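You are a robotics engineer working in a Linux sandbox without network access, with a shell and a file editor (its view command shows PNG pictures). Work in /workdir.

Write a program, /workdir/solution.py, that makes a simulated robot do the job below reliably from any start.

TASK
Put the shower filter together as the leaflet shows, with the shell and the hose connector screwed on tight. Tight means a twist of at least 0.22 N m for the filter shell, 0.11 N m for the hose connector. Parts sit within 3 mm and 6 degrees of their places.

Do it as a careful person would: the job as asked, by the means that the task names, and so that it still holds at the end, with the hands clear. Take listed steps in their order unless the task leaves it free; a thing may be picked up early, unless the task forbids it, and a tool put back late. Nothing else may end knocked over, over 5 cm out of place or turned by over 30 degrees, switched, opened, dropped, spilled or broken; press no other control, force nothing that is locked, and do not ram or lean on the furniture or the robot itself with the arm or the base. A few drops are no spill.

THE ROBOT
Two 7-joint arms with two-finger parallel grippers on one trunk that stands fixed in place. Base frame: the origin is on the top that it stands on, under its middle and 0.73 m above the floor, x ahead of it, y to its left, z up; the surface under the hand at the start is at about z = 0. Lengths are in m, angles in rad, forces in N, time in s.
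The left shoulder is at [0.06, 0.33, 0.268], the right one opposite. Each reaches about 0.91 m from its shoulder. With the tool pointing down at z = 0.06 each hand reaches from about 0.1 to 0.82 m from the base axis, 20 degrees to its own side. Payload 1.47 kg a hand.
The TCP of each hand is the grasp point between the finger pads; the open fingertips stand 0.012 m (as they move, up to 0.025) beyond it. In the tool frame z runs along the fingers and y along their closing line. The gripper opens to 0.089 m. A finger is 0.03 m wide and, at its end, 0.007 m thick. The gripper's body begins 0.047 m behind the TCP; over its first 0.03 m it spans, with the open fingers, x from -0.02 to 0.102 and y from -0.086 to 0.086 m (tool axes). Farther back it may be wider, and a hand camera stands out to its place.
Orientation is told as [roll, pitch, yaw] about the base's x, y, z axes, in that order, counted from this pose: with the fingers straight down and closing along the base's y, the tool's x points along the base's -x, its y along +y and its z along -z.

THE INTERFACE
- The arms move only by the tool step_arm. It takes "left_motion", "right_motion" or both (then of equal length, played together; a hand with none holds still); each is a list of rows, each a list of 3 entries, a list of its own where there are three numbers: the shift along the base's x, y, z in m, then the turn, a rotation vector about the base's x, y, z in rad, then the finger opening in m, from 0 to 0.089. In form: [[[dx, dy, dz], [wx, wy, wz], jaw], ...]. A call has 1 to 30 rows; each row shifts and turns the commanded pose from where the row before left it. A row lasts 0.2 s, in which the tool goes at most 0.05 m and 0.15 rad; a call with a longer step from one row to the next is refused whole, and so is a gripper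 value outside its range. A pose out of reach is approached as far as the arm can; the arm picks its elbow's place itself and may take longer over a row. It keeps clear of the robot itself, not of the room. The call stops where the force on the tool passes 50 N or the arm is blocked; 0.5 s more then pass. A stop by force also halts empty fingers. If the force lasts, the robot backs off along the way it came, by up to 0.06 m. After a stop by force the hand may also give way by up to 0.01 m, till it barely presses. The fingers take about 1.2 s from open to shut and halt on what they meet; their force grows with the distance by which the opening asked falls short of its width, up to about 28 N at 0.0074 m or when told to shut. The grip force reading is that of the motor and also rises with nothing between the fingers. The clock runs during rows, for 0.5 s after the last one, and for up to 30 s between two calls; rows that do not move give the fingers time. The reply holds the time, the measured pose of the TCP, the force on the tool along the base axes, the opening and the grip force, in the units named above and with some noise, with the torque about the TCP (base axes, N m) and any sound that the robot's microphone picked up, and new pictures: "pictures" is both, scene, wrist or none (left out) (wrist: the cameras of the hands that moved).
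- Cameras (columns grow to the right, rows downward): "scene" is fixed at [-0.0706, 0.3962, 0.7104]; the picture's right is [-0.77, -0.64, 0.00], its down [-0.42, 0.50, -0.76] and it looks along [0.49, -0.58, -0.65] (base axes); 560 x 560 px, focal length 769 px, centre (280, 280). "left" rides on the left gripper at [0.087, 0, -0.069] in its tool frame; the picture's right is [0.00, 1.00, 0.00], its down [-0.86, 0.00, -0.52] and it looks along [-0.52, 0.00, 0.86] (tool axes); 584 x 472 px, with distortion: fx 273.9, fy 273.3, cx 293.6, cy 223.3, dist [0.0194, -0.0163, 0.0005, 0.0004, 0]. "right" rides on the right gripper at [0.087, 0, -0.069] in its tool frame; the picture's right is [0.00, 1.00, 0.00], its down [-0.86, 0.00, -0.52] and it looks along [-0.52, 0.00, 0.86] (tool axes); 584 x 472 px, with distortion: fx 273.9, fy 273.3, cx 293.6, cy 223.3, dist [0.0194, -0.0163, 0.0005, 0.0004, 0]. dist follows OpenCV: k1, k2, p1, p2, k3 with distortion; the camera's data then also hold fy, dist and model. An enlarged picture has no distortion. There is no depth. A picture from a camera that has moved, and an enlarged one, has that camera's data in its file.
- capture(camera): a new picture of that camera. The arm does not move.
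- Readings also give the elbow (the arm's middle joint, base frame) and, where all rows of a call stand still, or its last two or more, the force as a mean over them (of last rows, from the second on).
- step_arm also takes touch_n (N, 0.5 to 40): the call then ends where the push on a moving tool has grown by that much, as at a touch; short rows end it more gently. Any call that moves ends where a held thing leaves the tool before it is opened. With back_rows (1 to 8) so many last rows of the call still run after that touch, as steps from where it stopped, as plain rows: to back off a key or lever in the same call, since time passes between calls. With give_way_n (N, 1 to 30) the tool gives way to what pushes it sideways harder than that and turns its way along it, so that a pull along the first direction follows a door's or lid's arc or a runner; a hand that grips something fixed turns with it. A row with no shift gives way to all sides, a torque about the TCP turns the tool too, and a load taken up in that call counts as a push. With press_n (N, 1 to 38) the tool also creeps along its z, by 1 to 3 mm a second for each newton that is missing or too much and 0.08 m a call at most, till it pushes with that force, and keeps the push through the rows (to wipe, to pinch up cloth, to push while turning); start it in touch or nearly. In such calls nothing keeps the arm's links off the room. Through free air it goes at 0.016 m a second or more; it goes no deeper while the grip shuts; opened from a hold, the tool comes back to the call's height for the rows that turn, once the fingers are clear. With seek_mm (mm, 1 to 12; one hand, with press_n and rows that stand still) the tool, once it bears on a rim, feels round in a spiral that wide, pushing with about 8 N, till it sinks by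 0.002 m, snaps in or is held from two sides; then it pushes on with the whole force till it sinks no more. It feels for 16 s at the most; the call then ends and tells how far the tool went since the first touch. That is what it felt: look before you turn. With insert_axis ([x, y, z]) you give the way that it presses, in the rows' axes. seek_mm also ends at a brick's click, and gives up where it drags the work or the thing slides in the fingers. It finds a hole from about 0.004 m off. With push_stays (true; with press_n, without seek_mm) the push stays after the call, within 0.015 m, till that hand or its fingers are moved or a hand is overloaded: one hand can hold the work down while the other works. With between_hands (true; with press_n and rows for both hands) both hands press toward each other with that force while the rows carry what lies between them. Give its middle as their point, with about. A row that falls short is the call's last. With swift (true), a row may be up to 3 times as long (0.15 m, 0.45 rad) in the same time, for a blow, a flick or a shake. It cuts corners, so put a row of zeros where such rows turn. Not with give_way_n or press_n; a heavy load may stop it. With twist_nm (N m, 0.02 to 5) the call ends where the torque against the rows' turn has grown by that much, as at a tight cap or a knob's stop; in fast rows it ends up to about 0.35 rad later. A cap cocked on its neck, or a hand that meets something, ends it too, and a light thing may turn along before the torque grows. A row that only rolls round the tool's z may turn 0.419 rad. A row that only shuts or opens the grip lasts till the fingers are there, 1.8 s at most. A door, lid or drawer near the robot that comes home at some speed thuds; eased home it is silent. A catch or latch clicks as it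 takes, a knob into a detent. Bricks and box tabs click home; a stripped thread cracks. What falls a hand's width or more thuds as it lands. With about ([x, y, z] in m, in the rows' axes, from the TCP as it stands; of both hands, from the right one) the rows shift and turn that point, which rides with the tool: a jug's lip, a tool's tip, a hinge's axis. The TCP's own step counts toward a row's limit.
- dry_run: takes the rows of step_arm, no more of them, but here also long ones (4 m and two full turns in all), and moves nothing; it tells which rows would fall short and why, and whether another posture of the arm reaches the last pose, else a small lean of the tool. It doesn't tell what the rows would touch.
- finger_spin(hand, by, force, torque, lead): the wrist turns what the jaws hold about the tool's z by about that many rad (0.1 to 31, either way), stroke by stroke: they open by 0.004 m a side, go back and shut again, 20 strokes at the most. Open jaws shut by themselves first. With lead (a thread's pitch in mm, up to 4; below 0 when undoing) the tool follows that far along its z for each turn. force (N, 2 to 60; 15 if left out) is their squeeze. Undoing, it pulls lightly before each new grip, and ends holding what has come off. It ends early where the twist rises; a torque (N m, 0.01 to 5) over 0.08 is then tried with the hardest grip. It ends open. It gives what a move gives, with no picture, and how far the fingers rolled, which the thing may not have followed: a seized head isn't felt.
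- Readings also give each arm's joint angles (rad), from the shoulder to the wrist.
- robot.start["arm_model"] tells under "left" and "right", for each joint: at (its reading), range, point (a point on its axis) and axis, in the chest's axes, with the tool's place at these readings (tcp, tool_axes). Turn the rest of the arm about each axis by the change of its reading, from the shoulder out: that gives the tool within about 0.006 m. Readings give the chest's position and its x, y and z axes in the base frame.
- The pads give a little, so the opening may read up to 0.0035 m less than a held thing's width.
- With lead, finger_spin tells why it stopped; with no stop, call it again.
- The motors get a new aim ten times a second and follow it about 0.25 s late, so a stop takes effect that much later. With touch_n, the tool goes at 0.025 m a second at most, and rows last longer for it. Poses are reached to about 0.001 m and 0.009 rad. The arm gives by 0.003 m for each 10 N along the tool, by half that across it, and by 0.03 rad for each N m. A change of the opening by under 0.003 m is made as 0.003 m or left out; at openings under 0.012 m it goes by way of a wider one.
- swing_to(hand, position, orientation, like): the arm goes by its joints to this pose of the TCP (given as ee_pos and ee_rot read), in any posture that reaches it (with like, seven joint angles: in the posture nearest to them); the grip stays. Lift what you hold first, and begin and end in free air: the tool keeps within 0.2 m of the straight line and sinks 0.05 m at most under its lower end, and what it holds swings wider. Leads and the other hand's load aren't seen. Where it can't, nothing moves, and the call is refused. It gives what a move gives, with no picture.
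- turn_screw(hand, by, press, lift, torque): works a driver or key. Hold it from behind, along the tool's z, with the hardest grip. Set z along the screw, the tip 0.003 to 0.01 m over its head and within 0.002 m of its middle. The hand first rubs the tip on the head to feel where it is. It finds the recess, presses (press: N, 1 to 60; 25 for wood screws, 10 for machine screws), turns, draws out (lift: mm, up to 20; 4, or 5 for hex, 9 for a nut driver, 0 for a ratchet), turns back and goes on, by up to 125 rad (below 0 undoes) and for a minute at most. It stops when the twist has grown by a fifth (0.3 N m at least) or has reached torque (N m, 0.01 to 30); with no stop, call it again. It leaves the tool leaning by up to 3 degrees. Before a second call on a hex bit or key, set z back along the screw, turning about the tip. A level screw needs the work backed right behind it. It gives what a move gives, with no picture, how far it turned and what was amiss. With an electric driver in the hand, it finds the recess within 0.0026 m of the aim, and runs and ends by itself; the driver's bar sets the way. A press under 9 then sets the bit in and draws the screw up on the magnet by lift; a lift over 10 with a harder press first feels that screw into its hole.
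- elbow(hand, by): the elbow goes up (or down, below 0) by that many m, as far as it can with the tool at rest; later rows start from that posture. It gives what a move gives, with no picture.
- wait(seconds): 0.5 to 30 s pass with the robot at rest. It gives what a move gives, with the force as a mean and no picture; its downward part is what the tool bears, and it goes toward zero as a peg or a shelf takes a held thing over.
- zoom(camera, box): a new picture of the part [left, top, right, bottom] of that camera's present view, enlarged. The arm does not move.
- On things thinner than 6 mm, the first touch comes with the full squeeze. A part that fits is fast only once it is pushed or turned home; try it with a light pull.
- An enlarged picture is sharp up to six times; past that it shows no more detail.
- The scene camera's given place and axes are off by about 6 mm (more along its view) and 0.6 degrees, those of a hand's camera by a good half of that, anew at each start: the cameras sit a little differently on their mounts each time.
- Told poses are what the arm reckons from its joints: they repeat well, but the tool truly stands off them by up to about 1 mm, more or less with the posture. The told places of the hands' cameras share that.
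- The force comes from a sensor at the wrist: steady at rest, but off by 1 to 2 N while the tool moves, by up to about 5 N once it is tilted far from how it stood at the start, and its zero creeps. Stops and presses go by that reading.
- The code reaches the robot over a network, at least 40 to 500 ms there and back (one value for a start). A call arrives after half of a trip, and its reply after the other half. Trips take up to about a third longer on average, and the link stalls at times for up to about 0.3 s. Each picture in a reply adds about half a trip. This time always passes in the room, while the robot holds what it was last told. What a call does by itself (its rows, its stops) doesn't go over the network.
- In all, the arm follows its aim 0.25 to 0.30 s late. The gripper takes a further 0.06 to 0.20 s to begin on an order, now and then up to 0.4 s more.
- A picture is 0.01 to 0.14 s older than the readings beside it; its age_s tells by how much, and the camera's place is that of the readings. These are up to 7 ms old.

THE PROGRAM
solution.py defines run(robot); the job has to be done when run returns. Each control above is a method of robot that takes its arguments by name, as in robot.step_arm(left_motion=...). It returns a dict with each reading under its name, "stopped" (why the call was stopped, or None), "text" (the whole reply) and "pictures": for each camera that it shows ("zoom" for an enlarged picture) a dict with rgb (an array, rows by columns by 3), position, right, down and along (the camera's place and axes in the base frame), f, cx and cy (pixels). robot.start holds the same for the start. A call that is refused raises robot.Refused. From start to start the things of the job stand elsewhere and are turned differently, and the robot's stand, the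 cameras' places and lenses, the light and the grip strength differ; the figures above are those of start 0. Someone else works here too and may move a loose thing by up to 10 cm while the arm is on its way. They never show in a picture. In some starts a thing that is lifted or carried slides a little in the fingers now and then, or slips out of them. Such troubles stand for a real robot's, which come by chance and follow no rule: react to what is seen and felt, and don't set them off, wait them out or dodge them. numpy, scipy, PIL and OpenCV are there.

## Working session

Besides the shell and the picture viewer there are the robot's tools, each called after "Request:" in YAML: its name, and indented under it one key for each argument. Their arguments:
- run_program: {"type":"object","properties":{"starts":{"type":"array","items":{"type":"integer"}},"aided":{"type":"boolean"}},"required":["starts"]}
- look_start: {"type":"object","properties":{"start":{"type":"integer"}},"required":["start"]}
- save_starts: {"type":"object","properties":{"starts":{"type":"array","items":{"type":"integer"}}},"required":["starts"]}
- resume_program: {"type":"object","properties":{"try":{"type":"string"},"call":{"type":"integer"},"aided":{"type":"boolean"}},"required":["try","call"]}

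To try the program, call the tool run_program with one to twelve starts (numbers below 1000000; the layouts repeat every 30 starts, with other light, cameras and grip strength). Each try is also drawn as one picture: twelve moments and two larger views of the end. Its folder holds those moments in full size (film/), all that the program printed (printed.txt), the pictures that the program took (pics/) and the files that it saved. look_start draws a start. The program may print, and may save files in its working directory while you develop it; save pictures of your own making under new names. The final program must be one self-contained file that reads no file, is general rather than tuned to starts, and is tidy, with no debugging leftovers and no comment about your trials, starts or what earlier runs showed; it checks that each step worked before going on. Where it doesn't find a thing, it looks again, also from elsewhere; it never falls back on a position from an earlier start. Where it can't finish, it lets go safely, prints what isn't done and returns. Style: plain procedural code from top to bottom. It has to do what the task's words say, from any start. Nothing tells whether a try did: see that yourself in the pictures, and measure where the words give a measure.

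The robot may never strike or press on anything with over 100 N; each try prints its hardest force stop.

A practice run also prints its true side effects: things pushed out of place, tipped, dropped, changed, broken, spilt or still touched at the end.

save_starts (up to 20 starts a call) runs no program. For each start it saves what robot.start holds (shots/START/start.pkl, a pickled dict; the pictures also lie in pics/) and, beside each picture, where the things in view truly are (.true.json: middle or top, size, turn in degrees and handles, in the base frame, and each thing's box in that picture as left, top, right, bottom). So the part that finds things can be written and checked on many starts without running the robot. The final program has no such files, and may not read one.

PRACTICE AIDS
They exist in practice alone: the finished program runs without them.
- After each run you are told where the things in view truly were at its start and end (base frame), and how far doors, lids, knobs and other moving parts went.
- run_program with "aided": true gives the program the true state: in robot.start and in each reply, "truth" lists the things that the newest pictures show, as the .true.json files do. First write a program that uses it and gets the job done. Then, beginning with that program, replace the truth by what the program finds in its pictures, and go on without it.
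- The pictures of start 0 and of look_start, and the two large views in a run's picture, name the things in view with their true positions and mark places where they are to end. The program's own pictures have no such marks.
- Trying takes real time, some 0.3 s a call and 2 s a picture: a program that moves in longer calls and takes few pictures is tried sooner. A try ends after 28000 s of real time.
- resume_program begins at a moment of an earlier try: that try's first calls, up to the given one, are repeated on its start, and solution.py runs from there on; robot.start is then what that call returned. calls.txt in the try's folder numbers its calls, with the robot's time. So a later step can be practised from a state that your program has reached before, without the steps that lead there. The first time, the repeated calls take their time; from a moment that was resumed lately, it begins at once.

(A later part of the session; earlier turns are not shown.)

```bash
cd /workdir && cat src/c_arm.py src/d_move.py
```

```text
# ---------------------------------------------------------------- arm model and clearance

def load_arm(start, hand):
    told = {key: np.array(value, float) for key, value in start["arm_model"][hand].items()}
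    chest, axes = np.array(start["chest position"]), np.array(start["chest axes"])
    tool = told["tool_axes"] @ axes
    return SimpleNamespace(at=told["at"], low=told["range"][:, 0], high=told["range"][:, 1],
                           point=chest + told["point"] @ axes, axis=unit(told["axis"] @ axes),
                           tcp=chest + told["tcp"] @ axes, rot=frame(tool[2], tool[0]))


def forward(arm, joints):
    """For rows of joint angles: TCP, tool axes, joint points and joint axes."""
    rot, shift = np.tile(np.eye(3), (len(joints), 1, 1)), np.zeros((len(joints), 3))
    points, axes = [], []
    for point, axis, by in zip(arm.point, arm.axis, (joints - arm.at).T[..., None, None]):
        points.append(rot @ point + shift)
        axes.append(rot @ axis)
        skew = np.array([[0, -axis[2], axis[1]], [axis[2], 0, -axis[0]], [-axis[1], axis[0], 0]])
        rot = rot @ (np.eye(3) + np.sin(by) * skew + (1 - np.cos(by)) * (skew @ skew))
        shift = points[-1] - rot @ point
    return rot @ arm.tcp + shift, rot @ arm.rot, np.stack(points, 1), np.stack(axes, 1)


def solve(arm, joints, tool, rounds, relax=0.0):
    """Move rows of joint angles to a tool pose; `relax` draws them away from their ends. Also gives the misses."""
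    for i in range(rounds):
        position, rot, points, axes = forward(arm, joints)
        miss = np.hstack([tool[0] - position, turn_vector(tool[1] @ rot.swapaxes(1, 2))])[..., None]
        jacobian = np.concatenate([np.cross(axes, position[:, None] - points), axes], 2).swapaxes(1, 2)
        inverse = jacobian.swapaxes(1, 2) @ np.linalg.inv(jacobian @ jacobian.swapaxes(1, 2) + 2e-4 * np.eye(6))
        away = np.clip(joints, arm.low + 0.5, arm.high - 0.5) - joints - joints * [0, 0, 0.1, 0, 0, 0, 0]
        free = (relax * (i < rounds - 4) * away)[..., None]
        change = (free + inverse @ (miss - jacobian @ free))[..., 0]
        joints = np.clip(joints + change / np.maximum(1, abs(change).max(1, keepdims=True) / 0.4), arm.low, arm.high)
    return joints, abs(miss).max((1, 2))


def between(a, b, share):
    """The tool pose that lies this share of the straight way from a to b."""
    return a[0] + (b[0] - a[0]) * share, turn(turn_vector(b[1] @ a[1].T) * share) @ a[1]


def beads(a, b):
    """A row of balls (x, y, z, radius) from ball a to ball b."""
    return np.linspace(a, b, 2 + int(np.linalg.norm(np.subtract(a, b)[:3]) / a[3] / 1.2))


def block(low, high, radius):
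    """Balls that fill a box."""
    grid = [np.linspace(a + radius, b - radius, int((b - a) / radius / 1.8 + 0.8)) for a, b in zip(low, high)]
    return np.array(list(itertools.product(*grid, [radius])))


def hand_balls(jaw):
    """The fingers, their links, the body with its back box, and the camera, in the tool frame."""
    half, tip = jaw / 2, fingertip(jaw)
    knuckle = [0, 0.049 + 0.33 * jaw, -0.045 - 0.15 * jaw, 0.009]
    side = np.vstack([block([-0.016, half, tip - 0.038], [0.016, half + 0.007, tip], 0.0035),
                      beads([0, half + 0.008, tip - 0.015, 0.007], [0, half + 0.008, tip - 0.035, 0.007]),
                      beads([-0.008, half + 0.011, tip - 0.041, 0.007], [0.008, half + 0.011, tip - 0.041, 0.007]),
                      beads([0, half + 0.014, tip - 0.044, 0.008], knuckle), beads(knuckle, [0, 0.045, -0.078, 0.009]),
                      beads([0, 0.034, -0.066, 0.023], [0, 0.02, -0.13, 0.036])])
    return np.vstack([side, side * [1, -1, 1, 1], block([-0.022, -0.048, -0.062], [0.022, 0.048, -0.046], 0.008),
                      beads([0, 0, -0.07, 0.024], [0, 0, -0.18, 0.043]),
                      block([-0.057, -0.018, -0.121], [-0.045, 0.018, -0.077], 0.006),
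                      beads([0.08, 0, -0.087, 0.008], [0.038, 0, -0.122, 0.008]),
                      block([-0.014, -0.014, -0.024], [0.014, 0.014, 0], 0.006) @ CAMERA_TILT + CAMERA_PLACE])


def arm_balls(arm, joints, carried):
    """For rows of joint angles: balls round the links, and the `carried` balls of the tool frame, in the room."""
    position, rot, points, axes = forward(arm, joints)
    shoulder, elbow, wrist = points[:, 1], points[:, 3], points[:, 5]
    forearm = wrist + axes[:, 4] * ((elbow - wrist) * axes[:, 4]).sum(1, keepdims=True)
    centres, radii = [], []
    for a, b, sizes in ((shoulder * [1, 1, 0.1], shoulder, [0.075, 0.065, 0.075, 0.11]),
                        (shoulder, points[:, 2], [0.1, 0.08, 0.075, 0.075]), (elbow, forearm, [0.095, 0.08]),
                        (forearm, wrist, [0.07, 0.06, 0.055, 0.05, 0.05, 0.06, 0.075]),
                        (position - rot[..., 2] * 0.25, position - rot[..., 2] * 0.21, [0.06, 0.05])):
        centres += list(np.linspace(a, b, len(sizes)))
        radii += sizes
    centres = np.concatenate([np.stack(centres, 1), position[:, None] + carried[:, :3] @ rot.swapaxes(1, 2)], 1)
    return centres, np.r_[radii, carried[:, 3]]


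def box_distance(points, low, high):
    outside = np.maximum(low - points, points - high)
    return np.linalg.norm(np.maximum(outside, 0), axis=-1) + np.minimum(outside.max(-1), 0)


def board_margin(job, points):
    """How far inside the board's edge points lie."""
    return (BOARD_HALF - abs((points - job.board[0]) @ job.board[1])[..., :2]).min(-1)


def ground(job, points):
    return np.where(board_margin(job, points) > 0, BOARD_TOP, 0.0)


def leaflet_distance(job, points):
    local = (points - job.leaflet[0]) @ job.leaflet[1]
    return np.maximum(box_distance(local, LEAFLET * [0, -0.5, 0], LEAFLET * [1, 0.5, 1]), local @ [-0.883, 0, 0.47])


def room_distance(job, points, skip=()):
    """Distance of points from everything but the arms, the ground and the things named in `skip`."""
    gap = np.minimum.reduce([box_distance(points, *box) for box in MAST] + [leaflet_distance(job, points) - 0.002])
    low = points[..., 2] < 0.22
    near, lows = points[low], [gap[low]]
    lows += [part_distance(name, pose, near) for name, pose in job.parts.items() if name not in skip]
    lows += [box_distance((near - at) @ axes, -half, half) for name, (at, axes, half) in job.boxes.items()
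             if name not in skip]
    gap[low] = np.minimum.reduce(lows)
    return gap


def clearance(job, centres, radii, skip=()):
    """The least room that sets of balls have; the ground's height is known well, so it needs less of it."""
    floor = np.where(board_margin(job, centres) > -radii - 0.004, BOARD_TOP, 0.0)
    return np.minimum(room_distance(job, centres, skip) - radii, 2 * (centres[..., 2] - radii - floor)).min(-1)


def hand_clearance(job, tool, jaw, skip=()):
    balls = hand_balls(jaw)
    return clearance(job, tool[0] + balls[:, :3] @ tool[1].T, balls[:, 3], skip)


def arm_clearance(job, hand, joints, carried, skip=()):
    """The least room of an arm at rows of joint angles, toward the room, its own base and the other arm."""
    centres, radii = arm_balls(job.arm[hand], joints, carried)
    other = OTHER[hand]
    fixed, sizes = arm_balls(job.arm[other], joints_of(job, other)[None], tool_balls(job, other))
    gaps = clearance(job, centres[:, 4:], radii[4:], skip)
    for i, balls in enumerate(centres):
        gaps[i] = min(gaps[i], (cdist(balls, fixed[0]) - radii[:, None] - sizes).min(),
                      (cdist(balls[15:], balls[:4]) - radii[15:, None] - radii[:4]).min() + 0.03)
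    return gaps


def tool_balls(job, hand):
    """The hand at its present opening, with what it holds."""
    balls = hand_balls(reading(job, hand, "gripper_width"))
    if job.held[hand]:
        points = surface(*job.held[hand], 0.012)[0]
        balls = np.vstack([balls, np.column_stack([points, np.full(len(points), 0.003)])])
    return balls


def postures(job, hand, tools):
    """Joint angles for the first tool pose from which the arm can run through the others; the best come first."""
    arm, now = job.arm[hand], joints_of(job, hand)
    out = tools[0][0] - arm.point[0]
    upright = np.array([np.arctan2(out[1], out[0]) * arm.axis[0, 2], 0, 0, 2.2, 0, 1, 0])
    seeds = upright + np.random.default_rng(0).uniform(-1, 1, (48, 7)) * [1.5, 1, 1.2, 0.4, 2.8, 0.5, 3]
    seeds[:3] = upright + np.outer([-2, 0, 2], np.eye(7)[6])
    first, miss = solve(arm, np.vstack([now, seeds]), tools[0], 45, 0.3)
    first = first[miss < 0.001]
    if not len(first):
        return first
    joints, merit = first, np.full(len(first), np.inf)
    for a, b in zip(tools[:1] + tools, tools):
        count = 1 + int(max(np.linalg.norm(b[0] - a[0]) / 0.06, np.linalg.norm(turn_vector(b[1] @ a[1].T)) / 0.25))
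        for i in range(count):
            joints, miss = solve(arm, joints, between(a, b, (i + 1) / count), 5)
            play = np.minimum(joints - arm.low, arm.high - joints).min(1)
            room = arm_clearance(job, hand, joints, np.zeros((0, 4)))
            ease = 6 * np.minimum(play, 0.3) + 30 * np.minimum(room, 0.04) + 2 * np.minimum(abs(joints[:, 5]), 0.4)
            merit = np.minimum(merit, np.where((miss < 0.001) & (play > 0.08) & (room > 0.008) & (joints[:, 3] > 0.85),
                                               ease, -np.inf))
    merit -= 0.4 * abs(first[:, 2]) + 0.1 * abs(first[:, 4]) + 0.05 * abs(first - now).sum(1)
    order = np.argsort(-merit)
    return first[order[np.isfinite(merit[order])]]


def detours(arm, ends, side):
    """Ways between two postures: the direct one, then lifted and drawn-in ones, then ones that stray from these."""
    yield ends
    places, rng = forward(arm, ends)[0], np.random.default_rng(0)
    count = 3 + int(abs(ends[1] - ends[0]).max() / 1.2)
    for stray, height, inward in itertools.product((0, 0.4, 0.6, 0.8, 1.0), (0.0, 0.18, 0.24, 0.3, 0.38), (0, 0.6, 1)):
        stops, line = np.linspace(*ends, count), np.linspace(*places, count)
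        line[:, 2] = np.maximum(line[:, 2], height)
        line[1:-1, :2] += inward * ([0.34, side * 0.22] - line[1:-1, :2]) + stray * rng.uniform(-0.1, 0.1, 2)
        stops[1:-1] += stray * rng.uniform(-1, 1, 7)
        way = np.vstack([ends[0], solve(arm, stops, (line, forward(arm, stops)[1]), 12)[0], ends[1]])
        yield np.clip(way, np.minimum(arm.low + 0.08, ends.min(0)), np.maximum(arm.high - 0.08, ends.max(0)))


def route(job, hand, goal):
    """Joint angles to pass through on a free way to `goal`, or None."""
    arm, carried = job.arm[hand], tool_balls(job, hand)
    ends = np.array([joints_of(job, hand), goal])
    places = forward(arm, ends)[0]
    need = np.minimum(arm_clearance(job, hand, ends, carried) - 0.002, 0.02)
    for way in detours(arm, ends, SIDE[hand]):
        fine = np.vstack([np.linspace(a, b, 2 + int(abs(b - a).max() / 0.07)) for a, b in zip(way, way[1:])])
        wanted = np.minimum((need + 0.2 * cdist(forward(arm, fine)[0], places)).min(1), 0.02)
        if all(np.all(arm_clearance(job, hand, fine[i::4], carried) >= wanted[i::4]) for i in range(min(4, len(fine)))):
            return way
    return None


# ---------------------------------------------------------------- moving

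def reading(job, hand, name):
    return job.reply[f"{hand}_{name}"]


def joints_of(job, hand):
    return np.array(reading(job, hand, "joint angles"))


def tool_of(job, hand):
    rot = Rotation.from_euler("xyz", reading(job, hand, "ee_rot")).as_matrix() @ TOOL_DOWN
    return np.array(reading(job, hand, "ee_pos")), rot


def shifted(tool, by):
    return tool[0] + by, tool[1]


def step(job, hand, shift=(0, 0, 0), spin=(0, 0, 0), rows=1, **options):
    """Shift and turn a hand in equal rows, keeping track of its commanded pose. Tells why it stopped, if it did."""
    row = [(np.array(shift) / rows).tolist(), (np.array(spin) / rows).tolist(), float(job.jaw[hand])]
    job.reply = job.robot.step_arm(**{f"{hand}_motion": [row] * rows}, **options)
    tool, force = tool_of(job, hand), np.array(reading(job, hand, "wrist_force"))
    job.aim[hand] = job.aim[hand][0] + shift, turn(spin) @ job.aim[hand][1]
    if "press_n" in options:
        job.aim[hand] = shifted(tool, -UP * GIVE * force[2])
    elif job.reply["stopped"] or np.linalg.norm(job.aim[hand][0] - tool[0]) > 0.0015 + GIVE * np.linalg.norm(force):
        job.aim[hand] = tool
    return job.reply["stopped"]


def move(job, hand, tool, pace=0.02, **options):
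    """Go straight to a tool pose, `pace` metres a row."""
    shift, spin = tool[0] - job.aim[hand][0], turn_vector(tool[1] @ job.aim[hand][1].T)
    rows = 1 + int(max(np.linalg.norm(shift) / pace, np.linalg.norm(spin) / 0.14))
    stopped = step(job, hand, shift, spin, min(rows, 30), **options)
    if stopped and "left the tool" in job.reply["text"] and not job.held[hand]:
        return move(job, hand, tool, pace, **options)
    return stopped


def grip(job, hand, jaw):
    job.jaw[hand] = jaw
    step(job, hand)
    return reading(job, hand, "gripper_width")


def swing(job, hand, joints, depth=0):
    """Go by the joints, in as many legs as it takes for each to be nearly straight. False if the robot refuses."""
    line = np.linspace(joints_of(job, hand), joints, 9)
    places, rots = forward(job.arm[hand], line)[:2]
    bow = abs(places - np.linspace(places[0], places[-1], 9)).max()
    if depth > 2 or (bow < 0.12 and places[:, 2].min() > places[[0, -1], 2].min() - 0.03):
        orientation = Rotation.from_matrix(rots[-1] @ TOOL_DOWN).as_euler("xyz")
        with contextlib.suppress(job.robot.Refused):
            job.reply = job.robot.swing_to(hand=hand, position=places[-1].tolist(), orientation=orientation.tolist(),
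                                           like=joints.tolist())
            job.aim[hand] = tool_of(job, hand) if job.reply["stopped"] else (places[-1], rots[-1])
            if job.reply["stopped"]:
                raise Setback(f"the {hand} arm was stopped on its way ({job.reply['stopped']})")
            return True
    return depth <= 2 and swing(job, hand, line[4], depth + 1) and swing(job, hand, joints, depth + 1)


def travel(job, hand, tools):
    """Bring a hand by a free way to the first tool pose, ready to run through the others. False if there is none."""
    for goal in postures(job, hand, tools)[:12:3]:
        way = route(job, hand, goal)
        if way is not None and all(swing(job, hand, b) for a, b in zip(way, way[1:]) if abs(b - a).max() > 0.01):
            return True
    return False


def tool_down(position, bearing):
    """The tool pointing down, its camera on the side given by `bearing`."""
    return np.array(position, float), frame(-UP, direction(bearing))


def park(job, hand):
    tool = tool_down([0.33, SIDE[hand] * 0.52, 0.33], SIDE[hand] * 0.6)
    if np.linalg.norm(tool_of(job, hand)[0] - tool[0]) > 0.02 and not travel(job, hand, [tool]):
        raise Setback(f"the {hand} arm has no free way to the side")


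def look(job, hand, point, radius):
    """An enlarged picture of the surroundings of a point by a hand's camera."""
    tool = tool_of(job, hand)
    x, y, z = ((point - tool[0]) @ tool[1] - CAMERA_PLACE[:3]) @ CAMERA_TILT[:3, :3].T
    at, half = np.array([293, 223]) + 274 * np.array([y, -x]) / max(z, 0.03), 274 * radius / max(z, 0.03)
    box = np.clip([at - [1.2 * half, half], at + [1.2 * half, half]], 0, [584, 472]).astype(int)
    if min(box[1] - box[0]) < 30:
        raise Setback(f"the {hand} camera does not have its work in view")
    return zoom(job, hand, box.ravel().tolist())


def zoom(job, hand, box):
    picture = job.robot.zoom(camera=hand, box=box)["pictures"]["zoom"]
    return make_view(picture, tool_of(job, hand), reading(job, hand, "gripper_width"), job.mount[hand])
```

```bash
cd /workdir && cat src/f_steps.py
```

```text
# ---------------------------------------------------------------- taking and setting down

def cup_of(job):
    return job.parts[STAGES[job.stage]]


def carried(job, hand):
    """The pose in the room of what a hand holds."""
    position, rot = tool_of(job, hand)
    foot, axis = job.held[hand][1]
    return position + rot @ foot, rot @ axis


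def note_hold(job, hand, name, pose):
    position, rot = tool_of(job, hand)
    job.held[hand] = name, ((pose[0] - position) @ rot, pose[1] @ rot)


def tool_for(job, hand, pose, bearing):
    """The tool pose that brings the held part to a pose, with the closing line across `bearing`."""
    foot, axis = job.held[hand][1]
    rot = frame(pose[1], direction(bearing - np.pi / 2)) @ frame(axis, [0, 1, 0]).T
    return pose[0] - rot @ foot, rot


def backed(tool, by):
    return shifted(tool, -by * tool[1][:, 2])


def turn_between(a, b):
    return float(np.linalg.norm(turn_vector(a[1] @ b[1].T)))


def loose_jaw(name):
    """The opening at which the fingers pass a part; the ring is taken from within."""
    return 0.02 if name == "ring" else WIDTH[name] + 0.014


def grasp(name, pose, bearing, lean=0.0, corner=0):
    """The tool pose that grips a part across its axis, in the pads' middle or, with `corner` 1 or -1, at their edge."""
    across = direction(bearing - np.pi / 2)
    rot = frame(-pose[1], np.cross(across, -pose[1])) @ turn([0, lean, 0])
    depth = min(GRASP_DEPTH[name], 0.005) if corner else GRASP_DEPTH[name]
    point = pose[0] + pose[1] * (GRASP_HEIGHT[name] - 0.003 * abs(corner))
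    return point - rot @ [0.009 * corner, 0, fingertip(WIDTH[name]) - depth], rot


def free_grasps(job, hand, name, loyalty):
    """Ways to a grasp of a part that touch nothing else, straight ones first; `loyalty` favours the present turn."""
    pose, ranked = job.parts[name], []
    lying = abs(pose[1][2]) < 0.7
    bearings = np.arctan2(pose[1][1], pose[1][0]) + np.arange(0, 2 * np.pi, np.pi if lying else np.pi / 12)
    balls = hand_balls(loose_jaw(name))
    sizes = [0.0] if name == "ring" else np.arange(0, 2.5, 0.15)
    for size in sizes:
        for bearing, lean, corner in itertools.product(bearings, {size, -size}, (0, 1, -1) if size else [0]):
            tool = grasp(name, pose, bearing, lean, corner)
            centres = np.array([backed(tool, by)[0] + balls[:, :3] @ tool[1].T for by in np.linspace(0, HOVER, 6)])
            room = min(clearance(job, centres, balls[:, 3], [name]).min(), 0.016)
            if room > 0.001 and (part_distance(name, pose, centres) - balls[:, 3]).min() > 0:
                merit = 25 * room - size - 0.3 * abs(corner) - 0.35 * (lean > 0) + 0.3 * (lean == 0)
                ranked.append((merit - loyalty * turn_between(tool, job.aim[hand]), [backed(tool, HOVER), tool]))
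        ranked.sort(key=lambda entry: entry[0])
        while ranked and (ranked[-1][0] > 0.2 - size or size == sizes[-1]):
            yield ranked.pop()[1]


def reach_first(job, hand, choices):
    """Travel to the first of several runs of tool poses that the arm can make, and give that run."""
    for tools in itertools.islice(choices, 120):
        if travel(job, hand, tools):
            return tools
    raise Setback(f"the {hand} hand finds no free way to its work")


def close_on(job, hand, name, tool):
    """Feel the way to a grasp and grip the part."""
    if move(job, hand, tool, 0.005, touch_n=4):
        raise Setback(f"the fingers met something on their way to the {name}")
    if name == "ring":
        for jaw in np.linspace(0.026, WIDTH[name], 3):
            grip(job, hand, jaw)
    elif abs(grip(job, hand, 0) - WIDTH[name]) > 0.004:
        raise Setback(f"the fingers did not close on the {name}")


def hand_for(job, point):
    """The hand that is better placed for a point; now and then the left one gets its turn at the middle."""
    return "left" if point[1] > (-0.15 if job.setbacks % 3 == 2 else 0.15) else "right"


def take(job, name):
    """Lift a part, and give the hand that has it."""
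    hand = hand_for(job, job.parts[name][0])
    park(job, OTHER[hand])
    if not job.mount[hand].any():
        calibrate(job, hand)
    job.missed.append((name, middle(name, job.parts[name])))
    grip(job, hand, loose_jaw(name))
    reach_first(job, hand, free_grasps(job, hand, name, 0.03))
    examine(job, hand, name)
    examine_neighbours(job, hand, name)
    _, tool = reach_first(job, hand, free_grasps(job, hand, name, 0.1))
    close_on(job, hand, name, tool)
    job.missed.pop()
    note_hold(job, hand, name, job.parts.pop(name))
    if step(job, hand, UP * 0.05, rows=7):
        raise Setback(f"the {name} did not come up with the hand")
    check_hold(job, hand)
    return hand


def check_hold(job, hand):
    """See that a hand still has its part, and where it has slid to."""
    name, pose = job.held[hand][0], carried(job, hand)
    rot, pinch = tool_of(job, hand)[1], pose[0] + pose[1] * GRASP_HEIGHT[name]
    turns = [turn(rot[:, 1] * by) for by in (0, 0.15, -0.15, 0.3, -0.3)]
    poses = [(pinch + by @ (pose[0] - pinch) - UP * down, by @ pose[1]) for by in turns for down in (0, 0.005)]
    rating, seen = search(name, poses, [look(job, hand, middle(name, pose), 0.055)], {}, 0.003)
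    if rating < SEEN:
        raise Setback(f"the {name} is not in the hand as it should be")
    slid = np.linalg.norm(seen[0] - pose[0]) + 0.02 * angle(seen[1], pose[1])
    if slid > (0.006 if name == "ring" else 0.002):
        note_hold(job, hand, name, seen)


def withdraw(job, hand):
    """Back off along the fingers, and upward if they lean, till the hand is clear."""
    tool = job.aim[hand]
    way = unit(0.3 * UP - tool[1][:, 2])
    tools = [shifted(tool, way * by) for by in np.arange(0, 0.13, 0.01)]
    move(job, hand, max(tools, key=lambda there: min(hand_clearance(job, there, job.jaw[hand]), 0.025)), 0.012)


def release(job, hand):
    name = job.held[hand][0]
    job.parts[name], job.held[hand] = carried(job, hand), None
    grip(job, hand, loose_jaw(name))
    withdraw(job, hand)


def holder(foot, bearing):
    """The left hand's way to its grip round the cup, from the side and a little from above."""
    rot = frame(direction(bearing, 1.92), UP)
    tool = foot + UP * 0.026 - rot[:, 2] * 0.011, rot
    return [shifted(backed(tool, 0.06), UP * 0.03), backed(tool, 0.045), tool]


def site_room(job, foot, skip):
    """The room that the holding hand has at a site of the cup, for each of its bearings."""
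    balls = hand_balls(OPEN)
    centres = [[at + balls[:, :3] @ rot.T for at, rot in holder(foot, bearing)] for bearing in HOLD_BEARINGS]
    return dict(zip(HOLD_BEARINGS, (room_distance(job, np.array(centres), skip) - balls[:, 3]).min((1, 2))))


def site_merit(job, name, foot):
    """How well a spot suits a part; for the cup it is below 0 where the work cannot be done."""
    gap = room_distance(job, foot + np.outer([0.005, 0.03, 0.06], UP), [name]).min() - RADIUS[name]
    merit = min(gap - 0.022, 0.04, board_margin(job, foot) - 0.04)
    if name in STAGES:
        room = max(site_room(job, foot, [name] + ORDER[:-1]).values())
        return min(merit, -3 * box_distance(foot[:2], *SITE), room - 0.01)
    return merit - 0.03 * np.linalg.norm(foot - [0.3, 0, 0])


def regrip_merit(job, name, pose):
    """How well a lying part can be taken anew, by a hand that leans in over its top from its own side."""
    tool = grasp(name, pose, np.arctan2(pose[1][1], pose[1][0]) + np.pi, 1.1 - LYING_TILT[name])
    room = min(hand_clearance(job, backed(tool, by), loose_jaw(name)) for by in (0.02, HOVER))
    return 40 * min(room, 0.016) + SIDE[hand_for(job, pose[0])] * pose[1][1]


def set_down(job, hand):
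    """Stand the held part on a free spot of the board, or lay it there if this grip cannot stand it up."""
    name, ranked = job.held[hand][0], []
    grid = itertools.product(np.arange(-0.09, 0.1, 0.015), np.arange(-0.2, 0.21, 0.02), [BOARD_TOP])
    spots = sorted(job.board[0] + np.array(list(grid)) @ job.board[1].T, key=lambda spot: -site_merit(job, name, spot))
    for size in (0, 0.2, 0.4, 0.55, LYING_TILT[name]):
        for i, tilt, bearing in itertools.product((0, 4, 12), {size, -size}, np.arange(12) * np.pi / 6):
            axis = direction(bearing, tilt)
            pose = spots[i] + UP * rest_height(name, axis) - axis * HEIGHT[name] / 2, axis
            tool = tool_for(job, hand, pose, bearing)
            room = min(hand_clearance(job, backed(tool, by), loose_jaw(name)) for by in (0, 0.03))
            if room > 0.001:
                merit = 25 * min(room, 0.016) - 5 * size - 0.03 * i - 0.1 * turn_between(tool, job.aim[hand])
                ranked.append((merit + (regrip_merit(job, name, pose) if size > 1 else 0), tool))
    ranked.sort(key=lambda entry: -entry[0])
    _, tool = reach_first(job, hand, [[shifted(tool, UP * 0.05), tool] for _, tool in ranked])
    sink = np.clip(hand_clearance(job, tool, WIDTH[name]) / 2 - 0.0005, 0, 0.003)
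    move(job, hand, shifted(tool, -UP * sink), 0.002, touch_n=2.5)
    release(job, hand)


def set_cup(job):
    """See to it that the cup stands where both hands can work on it."""
    name = STAGES[job.stage]
    for _ in range(4):
        foot, axis = cup_of(job)
        if angle(axis, UP) < 0.4 and site_merit(job, name, foot * [1, 1, 0] + UP * BOARD_TOP) > 0:
            return
        hand = take(job, name)
        set_down(job, hand)
        examine(job, hand, name)
    raise Setback("the cup does not stand where it can be worked on")


def fetch(job, name):
    """Get a part into a hand along the fingers, standing it up first if need be, and give that hand."""
    for _ in range(4):
        hand = take(job, name)
        if angle(job.held[hand][1][1], -UP) < 0.12:
            return hand
        set_down(job, hand)
        examine(job, hand, name)
    raise Setback(f"the {name} cannot be gripped straight")


# ---------------------------------------------------------------- fitting

def bearing_of(tool):
    """The side on which a tool that points downward has its camera, or the way in which a lying one points."""
    return np.arctan2(tool[1][1, 1], tool[1][0, 1]) + np.pi / 2


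def bearings_near(job, hand):
    """Bearings all round, the nearest to the hand's present one first."""
    return bearing_of(job.aim[hand]) + np.array([0, 1, -1, 2, -2, 3, -3, 4]) * np.pi / 4


def turned(tool, by):
    """The poses on a tool's way as it screws down by this angle."""
    return [(tool[0], turn(-UP * by * share) @ tool[1]) for share in (0, 0.5, 1)]


def entered(job, name, pose):
    """Whether a part has found its way into or onto the cup, and only has to go down."""
    offset = pose[0] - cup_of(job)[0]
    return np.hypot(*offset[:2]) < 0.009 and 0.015 < offset[2] < ENTERED[name]


def put_on(job, hand, name):
    """Lower the held part onto the cup, start its thread if it has one, and let go."""
    def way(bearing):
        foot = cup_of(job)[0]
        top = HEIGHT[STAGES[job.stage]]
        over, low = (tool_for(job, hand, (foot + UP * z, UP), bearing) for z in (top + 0.02, LOWERED[name]))
        return [shifted(over, direction(bearing) * -0.05), over, *turned(low, LONG_STROKE * (name in TWIST))]

    bearings = [bearing for bearing in bearings_near(job, hand)
                if hand_clearance(job, way(bearing)[2], loose_jaw(name), STAGES) > 0.005]
    reach_first(job, hand, map(way, bearings))
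    check_hold(job, hand)
    examine(job, hand, STAGES[job.stage])
    if not stands(cup_of(job)) or angle(job.held[hand][1][1], -UP) > 0.2:
        raise Setback(f"the {name} cannot be set straight on the cup")
    _, over, low, *_ = way(bearing_of(job.aim[hand]))
    if move(job, hand, over, 0.01):
        raise Setback(f"the {name} did not arrive over the cup")
    if not move(job, hand, low, 0.002, touch_n=2.5):
        examine(job, hand, STAGES[job.stage])
    for spiral in (3, 4, 6):
        if (carried(job, hand)[0] - cup_of(job)[0])[2] > ENTERED[name] and name != "ring":
            step(job, hand, rows=3, press_n=10, seek_mm=spiral, insert_axis=[0, 0, -1])
    if not entered(job, name, carried(job, hand)):
        raise Setback(f"the {name} does not go onto the cup")
    if name in TWIST:
        to_axis = carried(job, hand)[0] - tool_of(job, hand)[0]
        step(job, hand, spin=-UP * LONG_STROKE, rows=30, press_n=5, twist_nm=0.08, insert_axis=[0, 0, -1],
             about=to_axis.tolist())
    release(job, hand)


def come_over(job, name, bearings, stroke=0.0):
    """Bring the right hand over the part on the cup, with room to turn by `stroke`, and give its bearing."""
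    foot = cup_of(job)[0]
    top = max(HEIGHT[STAGES[job.stage]], (job.parts[name][0] - foot)[2] + HEIGHT[name])
    reach_first(job, "right", [[tool_down(foot + UP * (top + 0.05), bearing),
                                *turned(tool_down(foot + UP * (top - 0.02), bearing), stroke)] for bearing in bearings])
    return bearing_of(job.aim["right"])


def above_seat(job, name):
    """Look at the part on the cup, and tell how far its highest side is above its place."""
    if name not in TWIST:
        examine(job, "right", STAGES[job.stage])
    examine(job, "right", name)
    foot, axis = job.parts[name]
    if not on_cup(job, name):
        raise Setback(f"the {name} is not on the cup")
    if name in TWIST:
        job.parts[STAGES[job.stage]] = np.array([*foot[:2], cup_of(job)[0][2]]), UP
    return (foot - cup_of(job)[0])[2] + RADIUS[name] * np.hypot(*axis[:2]) - SEAT[name]


def press_on(job, name, jaw, force, level, aside=np.zeros(3)):
    """Press on the part on the cup with the fingertips, drawing them in from `aside`; tells their height over `level`."""
    foot, bearing = cup_of(job)[0], bearing_of(job.aim["right"])
    top = middle(name, job.parts[name])[2] + rest_height(name, -job.parts[name][1]) - foot[2]
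    near, deep = (tool_down(foot + aside + UP * (z + fingertip(jaw)), bearing)
                  for z in (max(top, HEIGHT["cup"]) + 0.005, level - 0.004))
    move(job, "right", tool_down([*foot[:2], max(job.aim["right"][0][2], near[0][2])], bearing))
    grip(job, "right", jaw)
    if not move(job, "right", near, 0.005, touch_n=3):
        move(job, "right", deep, 0.001, touch_n=4)
    step(job, "right", rows=10, press_n=force)
    if aside.any():
        step(job, "right", -aside, rows=12, press_n=force)
    height = tool_of(job, "right")[0][2] - fingertip(jaw) - foot[2] - level
    if name == "ring":
        grip(job, "right", 0.07)  # fingers that have slid down its sides would lift the cup by it
    return height


def press_home(job, name):
    """Push the strainer or the cartridge down onto its seat."""
    come_over(job, name, bearings_near(job, "right"))
    above_seat(job, name)
    for force in (12, 24, 38):
        if press_on(job, name, 0.02 * (name == "cartridge"), force, SEAT[name] + HEIGHT[name]) < 0.0015:
            return
    raise Setback(f"the {name} does not go down onto its seat")


def centre_ring(job):
    """Take the cocked ring by its sides, lift it clear of the cup's rim and lower it again on the cup's axis."""
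    centre, foot = middle("ring", job.parts["ring"]), cup_of(job)[0]
    tool = tool_down(centre + UP * (fingertip(0.057) - 0.006), bearing_of(job.aim["right"]))
    grip(job, "right", 0.07)
    move(job, "right", shifted(tool, UP * (job.aim["right"][0] - tool[0])))
    if not move(job, "right", tool, 0.005, touch_n=3):
        grip(job, "right", 0.057)
        step(job, "right", UP * 0.021, rows=6)
        step(job, "right", (foot - centre) * [1, 1, 0], rows=2)
        step(job, "right", -UP * 0.021, rows=21, touch_n=7)
        grip(job, "right", 0.07)
    withdraw(job, "right")


def face_ring(job, quarter_turns):
    """Turn the closing line across the ring's slope, or by a quarter turn along it; gives the way down that slope."""
    low = np.arctan2(*job.parts["ring"][1][1::-1])
    bearings = low + np.pi * (quarter_turns / 2 + np.arange(2))
    come_over(job, "ring", sorted(bearings, key=lambda bearing: -np.cos(bearing - bearing_of(job.aim["right"]))))
    return direction(low)


def seat_ring(job):
    """Level the ring with one finger on its high side, draw it over the cup's rim and push it down the neck."""
    come_over(job, "ring", bearings_near(job, "right"))
    high = above_seat(job, "ring")
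    for force in (8, 12, 5, 12):
        if angle(job.parts["ring"][1], UP) > (0.33 if force == 8 else 0.27):
            face_ring(job, 0)
            centre_ring(job)
            high = above_seat(job, "ring")
        if press_on(job, "ring", 0.051, force, HEIGHT["cup"], 0.0025 * face_ring(job, 1)) < 0.003:
            high = min(high, press_on(job, "ring", 0.056, 4, SEAT["ring"] + HEIGHT["ring"]))
        withdraw(job, "right")
        before, high = high, above_seat(job, "ring")
        if max(before, high) < 0.0038:
            return
    raise Setback("the ring does not go down onto the shoulder")


def grip_on_cup(job, name):
    tool = grasp(name, (job.parts[name][0], UP), bearing_of(job.aim["right"]))
    grip(job, "right", loose_jaw(name))
    move(job, "right", shifted(tool, UP * (job.aim["right"][0] - tool[0])))
    close_on(job, "right", name, tool)


def turn_back(job, name, bearing):
    """Open the right hand, turn it back to a bearing and grip again."""
    back = (bearing - bearing_of(job.aim["right"]) + 0.5) % (2 * np.pi) - 0.5
    grip(job, "right", loose_jaw(name))
    step(job, "right", spin=UP * back, rows=1 + int(abs(back) / 0.148))
    close_on(job, "right", name, grasp(name, job.parts[name], bearing))


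def run_down(job, name):
    """Turn a part down its thread in long strokes till it sinks no more; the cup's own friction holds against that."""
    bearing = come_over(job, name, bearings_near(job, "right"), LONG_STROKE)
    left, sunk = above_seat(job, name), []
    grip_on_cup(job, name)
    for _ in range(10):
        before = tool_of(job, "right")[0]
        stopped = step(job, "right", spin=-UP * LONG_STROKE, rows=30, press_n=4, twist_nm=0.09)
        sunk.append((before - tool_of(job, "right")[0])[2])
        still = sunk[-1] < 0.0004 and (stopped or len(sunk) > 1 and sum(sunk[-2:]) < 0.0008)
        if still and left - sum(sunk) < 0.004:
            break
        if sunk[-1] < 0.0002 and not stopped and left - sum(sunk) >= 0.004:
            step(job, "right", rows=3, press_n=8, seek_mm=4)
            job.parts[name] = job.parts[name][0] + (tool_of(job, "right")[0] - before) * [1, 1, 0], UP
        job.parts[name] = job.parts[name][0] - UP * sunk[-1], UP
        turn_back(job, name, bearing)
    grip(job, "right", loose_jaw(name))
    withdraw(job, "right")
    if above_seat(job, name) > 0.0035:
        raise Setback(f"the {name} does not run down its thread")


def hold_cup(job, name):
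    foot = cup_of(job)[0]
    rooms = site_room(job, foot, STAGES + [name])
    bearings = sorted(rooms, key=lambda bearing: -min(rooms[bearing], 0.012))
    park(job, "right")
    grip(job, "left", OPEN)
    _, near, hold = reach_first(job, "left", [holder(foot, bearing) for bearing in bearings if rooms[bearing] > 0])
    if move(job, "left", near, 0.005, touch_n=4):
        raise Setback("the left hand met something on its way to the cup")
    close_on(job, "left", "cup", hold)


def tighten(job, name):
    """With the cup in the left hand, turn the part on in small steps till the twist stays well over what is asked."""
    away = bearing_of(job.aim["left"])
    bearing = come_over(job, name, away + SHORT_STROKE * np.array([0.5, 1, 0, 1.5, -0.5]), SHORT_STROKE)
    above_seat(job, name)
    zero = reading(job, "right", "moment")[2]
    grip_on_cup(job, name)
    twists, reached = [0.0, 0.0], 0.0
    while reached < TWIST[name] and len(twists) < 90:
        if turn_between(tool_down(UP, bearing), job.aim["right"]) > SHORT_STROKE - 0.04:
            turn_back(job, name, bearing)
        missing = TWIST[name] - max(twists[-1], 0)
        step(job, "right", spin=-UP * (missing > 0) * (0.012 + missing / STIFFNESS))
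        twists.append(reading(job, "right", "moment")[2] - zero)
        reached = max(reached, np.median(twists[-3:]))
    grip(job, "right", loose_jaw(name))
    if reached < 1.25 * TIGHT[name]:
        raise Setback(f"the {name} does not get tight")
    print(f"The {name} is tightened with {reached:.2f} N m.")


def add_part(job, name):
    """Fit the next part; it may already be on the cup from an earlier attempt."""
    if not on_cup(job, name):
        set_cup(job)
    if not entered(job, name, job.parts[name]):
        put_on(job, fetch(job, name), name)
    park(job, "left")
    if name in TWIST:
        run_down(job, name)
        hold_cup(job, name)
        tighten(job, name)
    elif name == "ring":
        seat_ring(job)
    else:
        press_home(job, name)
    del job.parts[name]
    job.parts[STAGES[job.stage + 1]] = job.parts.pop(STAGES[job.stage])
    job.stage, job.setbacks = job.stage + 1, 0
    withdraw(job, "right")
    if name in TWIST:
        park(job, "right")
        grip(job, "left", OPEN)
        withdraw(job, "left")


# ---------------------------------------------------------------- the job

def new_job(robot):
    start, unseen = robot.start, (np.array([9.0, 0, 0]), np.eye(3))
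    job = SimpleNamespace(robot=robot, reply=start, stage=0, setbacks=0, done=False, parts={}, boxes={}, missed=[],
                          board=unseen, leaflet=unseen, held=dict.fromkeys(SIDE), jaw=dict.fromkeys(SIDE, OPEN),
                          arm={hand: load_arm(start, hand) for hand in SIDE}, mount={hand: np.zeros(6) for hand in SIDE})
    job.aim = {hand: tool_of(job, hand) for hand in SIDE}
    return job


def let_go(job):
    """Put down what the hands carry, open them and draw them back, the upper one first."""
    for hand in sorted(SIDE, key=lambda hand: -tool_of(job, hand)[0][2]):
        width = reading(job, hand, "gripper_width")
        if job.held[hand] and width > 0.005:
            step(job, hand, UP * max(0.0, 0.2 - job.aim[hand][0][2]), rows=15)
            set_down(job, hand)
        else:
            job.held[hand] = None
            grip(job, hand, min(width + 0.014, OPEN) if job.jaw[hand] == 0 else job.jaw[hand])
            withdraw(job, hand)


def work(job):
    """Fit all that is not yet fitted; when a step keeps going wrong, the cameras are calibrated anew."""
    if job.setbacks % 5 == 4:
        job.mount = {hand: np.zeros(6) for hand in SIDE}
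    survey(job)
    if not job.mount["right"].any():
        calibrate(job, "right")
    for name in ORDER[job.stage:]:
        if name not in job.parts:
            survey(job)
        add_part(job, name)
    survey(job)
    if angle(cup_of(job)[1], UP) > 0.4:
        set_cup(job)
    job.done = True


def run(robot):
    job = new_job(robot)
    while not job.done and job.setbacks < MOST_SETBACKS:
        try:
            let_go(job)
            work(job)
        except (Setback, robot.Refused) as setback:
            job.setbacks += 1
            print(f"Trying again: {setback}.")
    try:
        let_go(job)
        for hand in SIDE:
            park(job, hand)
    except (Setback, robot.Refused) as setback:
        print(f"The hands are not back at the sides: {setback}.")
    if job.stage < len(ORDER):
        print("Not fitted:", ", ".join(ORDER[job.stage:]))
    else:
        print("The filter is put together.")
```

```bash
cd /workdir && cat dev/shim.py dev/vt.py dev/tsurvey.py dev/cast.py dev/ed.py dev/sum.sh dev/mk.sh
```

```text
# ======== development shim
import builtins, functools, pickle, time, traceback, os
NM={'cup':'filter cup','strainer':'strainer','cartridge':'pleated cartridge','ring':'sealing ring','shell':'filter shell','connector':'hose connector'}
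D=SimpleNamespace(T={},depth=0,t=0,n=0,job=None,calls=0,views=[])
def L(*a):
    with open('log.txt','a') as f: builtins.print('%4d %3.0f'%(D.calls,D.t),' '*D.depth+' '.join(str(x) for x in a),file=f)
def F(v,k=1000,n=1): return '['+' '.join('%.*f'%(n,x*k) for x in v)+']'
def print(*a): builtins.print(*a); L('PRINT',*a)
def TR(n):
    x=D.T.get(NM[n.split()[0]])
    return '%s%s y%d t%d'%(n[:4],F(x['centre'],n=0),x['yaw'],x['tilt']) if x else ''
class Logged:
    def __init__(s,r): s.r=r; s.start=r.start; s.Refused=r.Refused
    def __getattr__(s,name):
        def call(**k):
            try: r=getattr(s.r,name)(**k)
            except s.r.Refused as e: D.calls+=1; L('REFUSED',name,str(e)[:200]); raise
            D.t=r.get('t',D.t); D.calls+=1; t=r.get('truth')
            if t: D.T.update({x['name']:x for x in (t if isinstance(t,list) else t['things'])})
            if name in('zoom','capture'): return r
            h=k.get('hand') or ('left' if 'left_motion' in k else 'right')
            ex=[l[:260] for l in r['text'].split('\n') if not l.startswith(('t:','left_','right_','chest','left joints','right joints'))]
            ex=[e.split('; the commanded pose')[0].replace('the force on the tool changed by as much as was asked','TOUCH') for e in ex]
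            op=' '.join('%s=%.2g'%(a[:5],b) for a,b in k.items() if a.endswith(('_n','_nm','_mm')))
            j=D.job; tr=[TR(n) for n in ORDER[j.stage:][:1]+['cup']] if j and (op or r[h+'_grasp_force']>5) else []
            L('.'+name[:5],h[0],op,F(r[h+'_ee_pos']),F(r[h+'_ee_rot'],1,2),'F'+F(r[h+'_wrist_force'],1),'M'+F(r[h+'_moment'],1,2),'w%.1f g%.0f'%(r[h+'_gripper_width']*1000,r[h+'_grasp_force']),*tr,*ex)
            return r
        return call
def traced(name):
    f=globals()[name]
    def g(*a,**k):
        L(name,*[x if isinstance(x,str) else '%.3g'%x for x in a if isinstance(x,(str,float,int))]); D.depth+=1; t=time.process_time()
        if name in SNAP: pickle.dump({k:{a:b for a,b in v.items() if a!='pictures'} if k=='reply' else v for k,v in vars(D.job).items() if k!='robot'},open('job_%d_%s.pkl'%(D.calls,name),'wb'))
        try: r=f(*a,**k)
        finally: D.depth-=1
        if isinstance(r,(float,np.floating)) or r is False or time.process_time()-t>4 and name in('travel','free_grasps','find_parts'): L(name,'->',r if np.isscalar(r) else '','cpu %.1f'%(time.process_time()-t))
        return r
    globals()[name]=g
SNAP=('add_part','tighten','run_down','seat_ring','let_go','take','put_on')
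for n in 'survey calibrate take set_down put_on press_home press_on centre_ring seat_ring run_down tighten add_part let_go check_hold examine travel find_parts free_grasps'.split(): traced(n)
def PS(name,pose):
    x=D.T.get(NM[name.split()[0]]); base=name.split()[0]
    return F(pose[0])+' tilt %.1f'%np.degrees(angle(pose[1],UP))+(' err'+F(middle(base,pose)-x['centre'])+' t%d'%x['tilt'] if x else '')
def draw(view,bodies,tag,others={}):
    im=(np.exp(view['log'])-19.5).clip(0,255).astype(np.uint8)[...,::-1].copy()
    D.n+=1; fn='v%04d_%d_%s'%(D.calls,D.n,tag.replace(' ','_'))
    pickle.dump(dict({k:view[k] for k in('size','f','centre','place','axes','tool','jaw')},mount=view['mount'].copy(),png=cv2.imencode('.png',im)[1],bodies=bodies,others=others,truth=dict(D.T)),open(fn+'.pkl','wb'))
    for n,p in bodies.items():
        for u in seen_edges(n,p,view,{**others,**bodies},0.003)[1]: cv2.circle(im,(int(u[0]*16),int(u[1]*16)),16,(255,0,255),-1,cv2.LINE_AA,4)
    cv2.imwrite(fn+'.jpg',im)
_refine,_search,_find_parts,_new_job,_run,_calibrate=refine,search,find_parts,new_job,run,calibrate
def refine(job,name,poses,views,reach):
    r,p=_refine(job,name,poses,views,reach); L('SEE',name,'%.2f'%r,len(views),PS(name,p))
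    for v in views: draw(v,{name:p},name,besides(job,name))
    return r,p
def search(name,poses,views,others,reach,*a):
    r,p=_search(name,poses,views,others,reach,*a)
    if reach==0.003:
        L('HELD',name,'%.2f'%r,PS(name,p),'d'+F((p[0]-poses[0][0])@views[0]['tool'][1]),'was',PS(name,poses[0])); draw(views[0],{name:p},'held '+name)
    return r,p
def find_parts(job,views,guesses):
    found=_find_parts(job,views,guesses)
    for n,p in found.items(): L('FOUND',n,PS(n,p))
    for v in views: draw(v,found,'survey')
    return found
def calibrate(job,hand):
    _calibrate(job,hand); L('MOUNT',F(job.mount[hand]),*[n+PS(n,p) for n,p in job.parts.items()][:0])
def new_job(robot):
    D.job=_new_job(robot); return D.job
def run(robot):
    try: MAIN(Logged(robot))
    except Exception: L(traceback.format_exc()); raise
    finally: L('END cpu %.0f'%time.process_time(),'rss',__import__('resource').getrusage(0).ru_maxrss//1024)
MAIN=_run
import pickle,glob,sys,time
for f in sorted(glob.glob('/workdir/src/[a-z]_*.py')): exec(compile(open(f).read(),f,'exec'))
np.set_printoptions(precision=2,suppress=True,linewidth=170)
NM={'cup':'filter cup','strainer':'strainer','cartridge':'pleated cartridge','ring':'sealing ring','shell':'filter shell','connector':'hose connector'}
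def tdict(t):
    if not t: return {}
    return {x['name']:x for x in (t if isinstance(t,list) else t['things'])}
def draw(view,bodies,others={}):
    im=(np.exp(view['log'])-20).clip(0,255).astype(np.uint8)[...,::-1].copy()
    for n,p in bodies.items():
        for u in seen_edges(n,p,view,{**others,**bodies},0.002)[1]: cv2.circle(im,(int(u[0]*16),int(u[1]*16)),14,(255,0,255),-1,cv2.LINE_AA,4)
    return im
def mont(ims,cols,sc,out='/tmp/a.png'):
    ims=[cv2.resize(i,(int(584*sc),int(474*sc)),interpolation=cv2.INTER_AREA) for i in ims]
    while len(ims)%cols: ims.append(ims[0]*0)
    cv2.imwrite(out,np.vstack([np.hstack(ims[i:i+cols]) for i in range(0,len(ims),cols)]))
import json
def start_views(s):
    st=pickle.load(open(f'/workdir/shots/{s}/start.pkl','rb')); T={}; out=[]
    for c in ('scene','left','right'): T.update(tdict(json.load(open(f'/workdir/shots/{s}/pics/000_{c}.true.json'))))
    for h in ('left','right'):
        job=SimpleNamespace(reply=st); out.append(make_view(st['pictures'][h],tool_of(job,h),0.089,np.zeros(6)))
    return out,T,st
def tpose(T,n): return np.array(T[NM[n]]['centre'])-UP*HEIGHT[n]/2,UP
def loadv(f):
    d=pickle.load(open(f,'rb')); d['log']=np.log(cv2.imdecode(d['png'],1)[...,::-1].astype(np.float32)+20); return d
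def loadjob(f):
    job=SimpleNamespace(**{'missed':[],**pickle.load(open(f,'rb'))}); return job
# tsurvey.py run...: redo every survey station of runs offline and compare with the truth
exec(open('dev/vt.py').read())
import re,os
for d in sys.argv[1:]:
    groups={}
    for f in sorted(glob.glob(d+'/v*survey.pkl'),key=lambda f:int(f.split('_')[-2])): groups.setdefault(int(os.path.basename(f)[1:5]),[]).append(f)
    jobs=sorted((int(f.split('job_')[1].split('_')[0]),f) for f in glob.glob(d+'/job_*.pkl'))
    for c,fs in groups.items():
        job=loadjob([f for n,f in jobs if n>=c][0]); M={}; job.parts={}
        views=[loadv(f) for f in fs]
        for v in views: v['mount']=M.setdefault(v['tool'][0][1]>0,v['mount'])
        G=[]; t=time.process_time(); found=find_parts(job,views,G); T=views[-1]['truth']; out=[]
        for n in [STAGES[job.stage]]+ORDER[job.stage:]:
            b=n.split()[0]
            if n not in found: out.append(n+' MISSING'); continue
            if NM[b] not in T: continue
            e=np.linalg.norm(middle(b,found[n])-T[NM[b]]['centre'])*1000; tl=np.degrees(angle(found[n][1],UP))
            r=[g[0] for g in G if g[1] is found[n]][0]
            fg=[g for g in G if g[2]==n and np.linalg.norm(middle(n,g[1])-middle(n,found[n]))>0.04 and all(apart((n,g[1]),b) for b in found.items() if b[0]!=n)]
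            fg=max(fg+[(0,)],key=lambda g:g[0])
            if fg[0]>0.4*r: out.append('%s r%.2f rival %.2f %s'%(n,r,fg[0],fg[1][0]*1000))
            if e>9 or abs(tl-T[NM[b]]['tilt'])>12: out.append('%s r%.2f e%.0f t%.0f/%d'%(n,r,e,tl,T[NM[b]]['tilt']))
        print(d[5:],c,'stage',job.stage,'%.0fs'%(time.process_time()-t),'; '.join(out),flush=True)
exec(open('dev/fake.py').read())
rows=[]; thumbs=[]
for s in sorted(int(d.split('/')[-1]) for d in glob.glob('shots/*')):
    views,T,st=start_views(s); job=truth_job(s%30)
    for h,v in zip(('left','right'),views):
        sm=cv2.GaussianBlur(v['log'],(0,0),0.8); row={'s':s,'h':h}
        def take(key,pts):
            if len(pts)>8:
                x=sample(sm,project(v,pts)[None])[0]; row[key]=np.column_stack([x[:,[0,2]]-x[:,1:2],x[:,1]])
        g=table_grid(0.005)[::3,::3].reshape(-1,3); g=g[visible(v,g,job.parts)]
        take('teal',g[board_margin(job,g)>0.02]); take('wood',g[(board_margin(job,g)<-0.02)&(g[:,0]>0.15)&(abs(g[:,1])<0.3)&(leaflet_distance(job,g)>0.01)&(g[:,0]<0.48)])
        q=np.array([[0.15*t,y,LEAFLET[2]*t] for t in np.arange(0.05,0.9,0.03) for y in np.arange(-0.19,0.19,0.01)]); q=job.leaflet[0]+q@job.leaflet[1].T
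        take('leaf',q[visible(v,q,job.parts)])
        for n,p in job.parts.items():
            if not in_picture(v,middle(n,p),20): continue
            others={k:x for k,x in job.parts.items() if k!=n}
            p=search(n,[p],[v],others,0.009,LEVEL)[1]
            pts,cols,outw=surface(n,p,0.003)
            cols[(cols=='steel')&(outw[:,2]<0.45)]=''
            seen=((unit(camera(v)[0]-pts)*outw).sum(1)>0.3)&(cols!='')
            seen[seen]=visible(v,pts[seen],{**others,n:p})
            for c in set(cols[seen]): take(n[:4]+'_'+c,pts[seen&(cols==c)])
        rows.append(row)
pickle.dump(rows,open('/tmp/cast.pkl','wb'))
def sub(f,*pairs):
    f='/workdir/src/'+f+'.py'; s=open(f).read()
    for a,b in zip(pairs[::2],pairs[1::2]):
        assert s.count(a)==1,(s.count(a),a)
        s=s.replace(a,b)
    open(f,'w').write(s)
def func(f,name,new):
    import re
    f='/workdir/src/'+f+'.py'; s=open(f).read()
    i=s.index('def '+name+'('); m=re.search(r'\n\n\n|\n*\Z',s[i:])
    s=s[:i]+new.strip('\n')+s[i+m.start():] if new else s[:i]+s[i+m.end():]
    open(f,'w').write(s)
#!/bin/bash
# sum.sh run: prints and the end truth of each try
for d in /workdir/runs/$1_start*; do echo "$(basename $d): $(grep -c REFUSED $d/log.txt) refused; $(grep -c centre_ring $d/log.txt) centred; $(grep -c 'press_on ring 0.051' $d/log.txt) ring rounds; $(grep -ci 'thud\|crack' $d/log.txt) sounds; $(grep END $d/log.txt)"; grep "PRINT Try\|thud\|crack" $d/log.txt | sed 's/  */ /g' | cut -c1-260; done
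#!/bin/bash
cd /workdir; cat src/[a-z]_*.py dev/shim.py "$@" > solution.py; python -m py_compile solution.py
```

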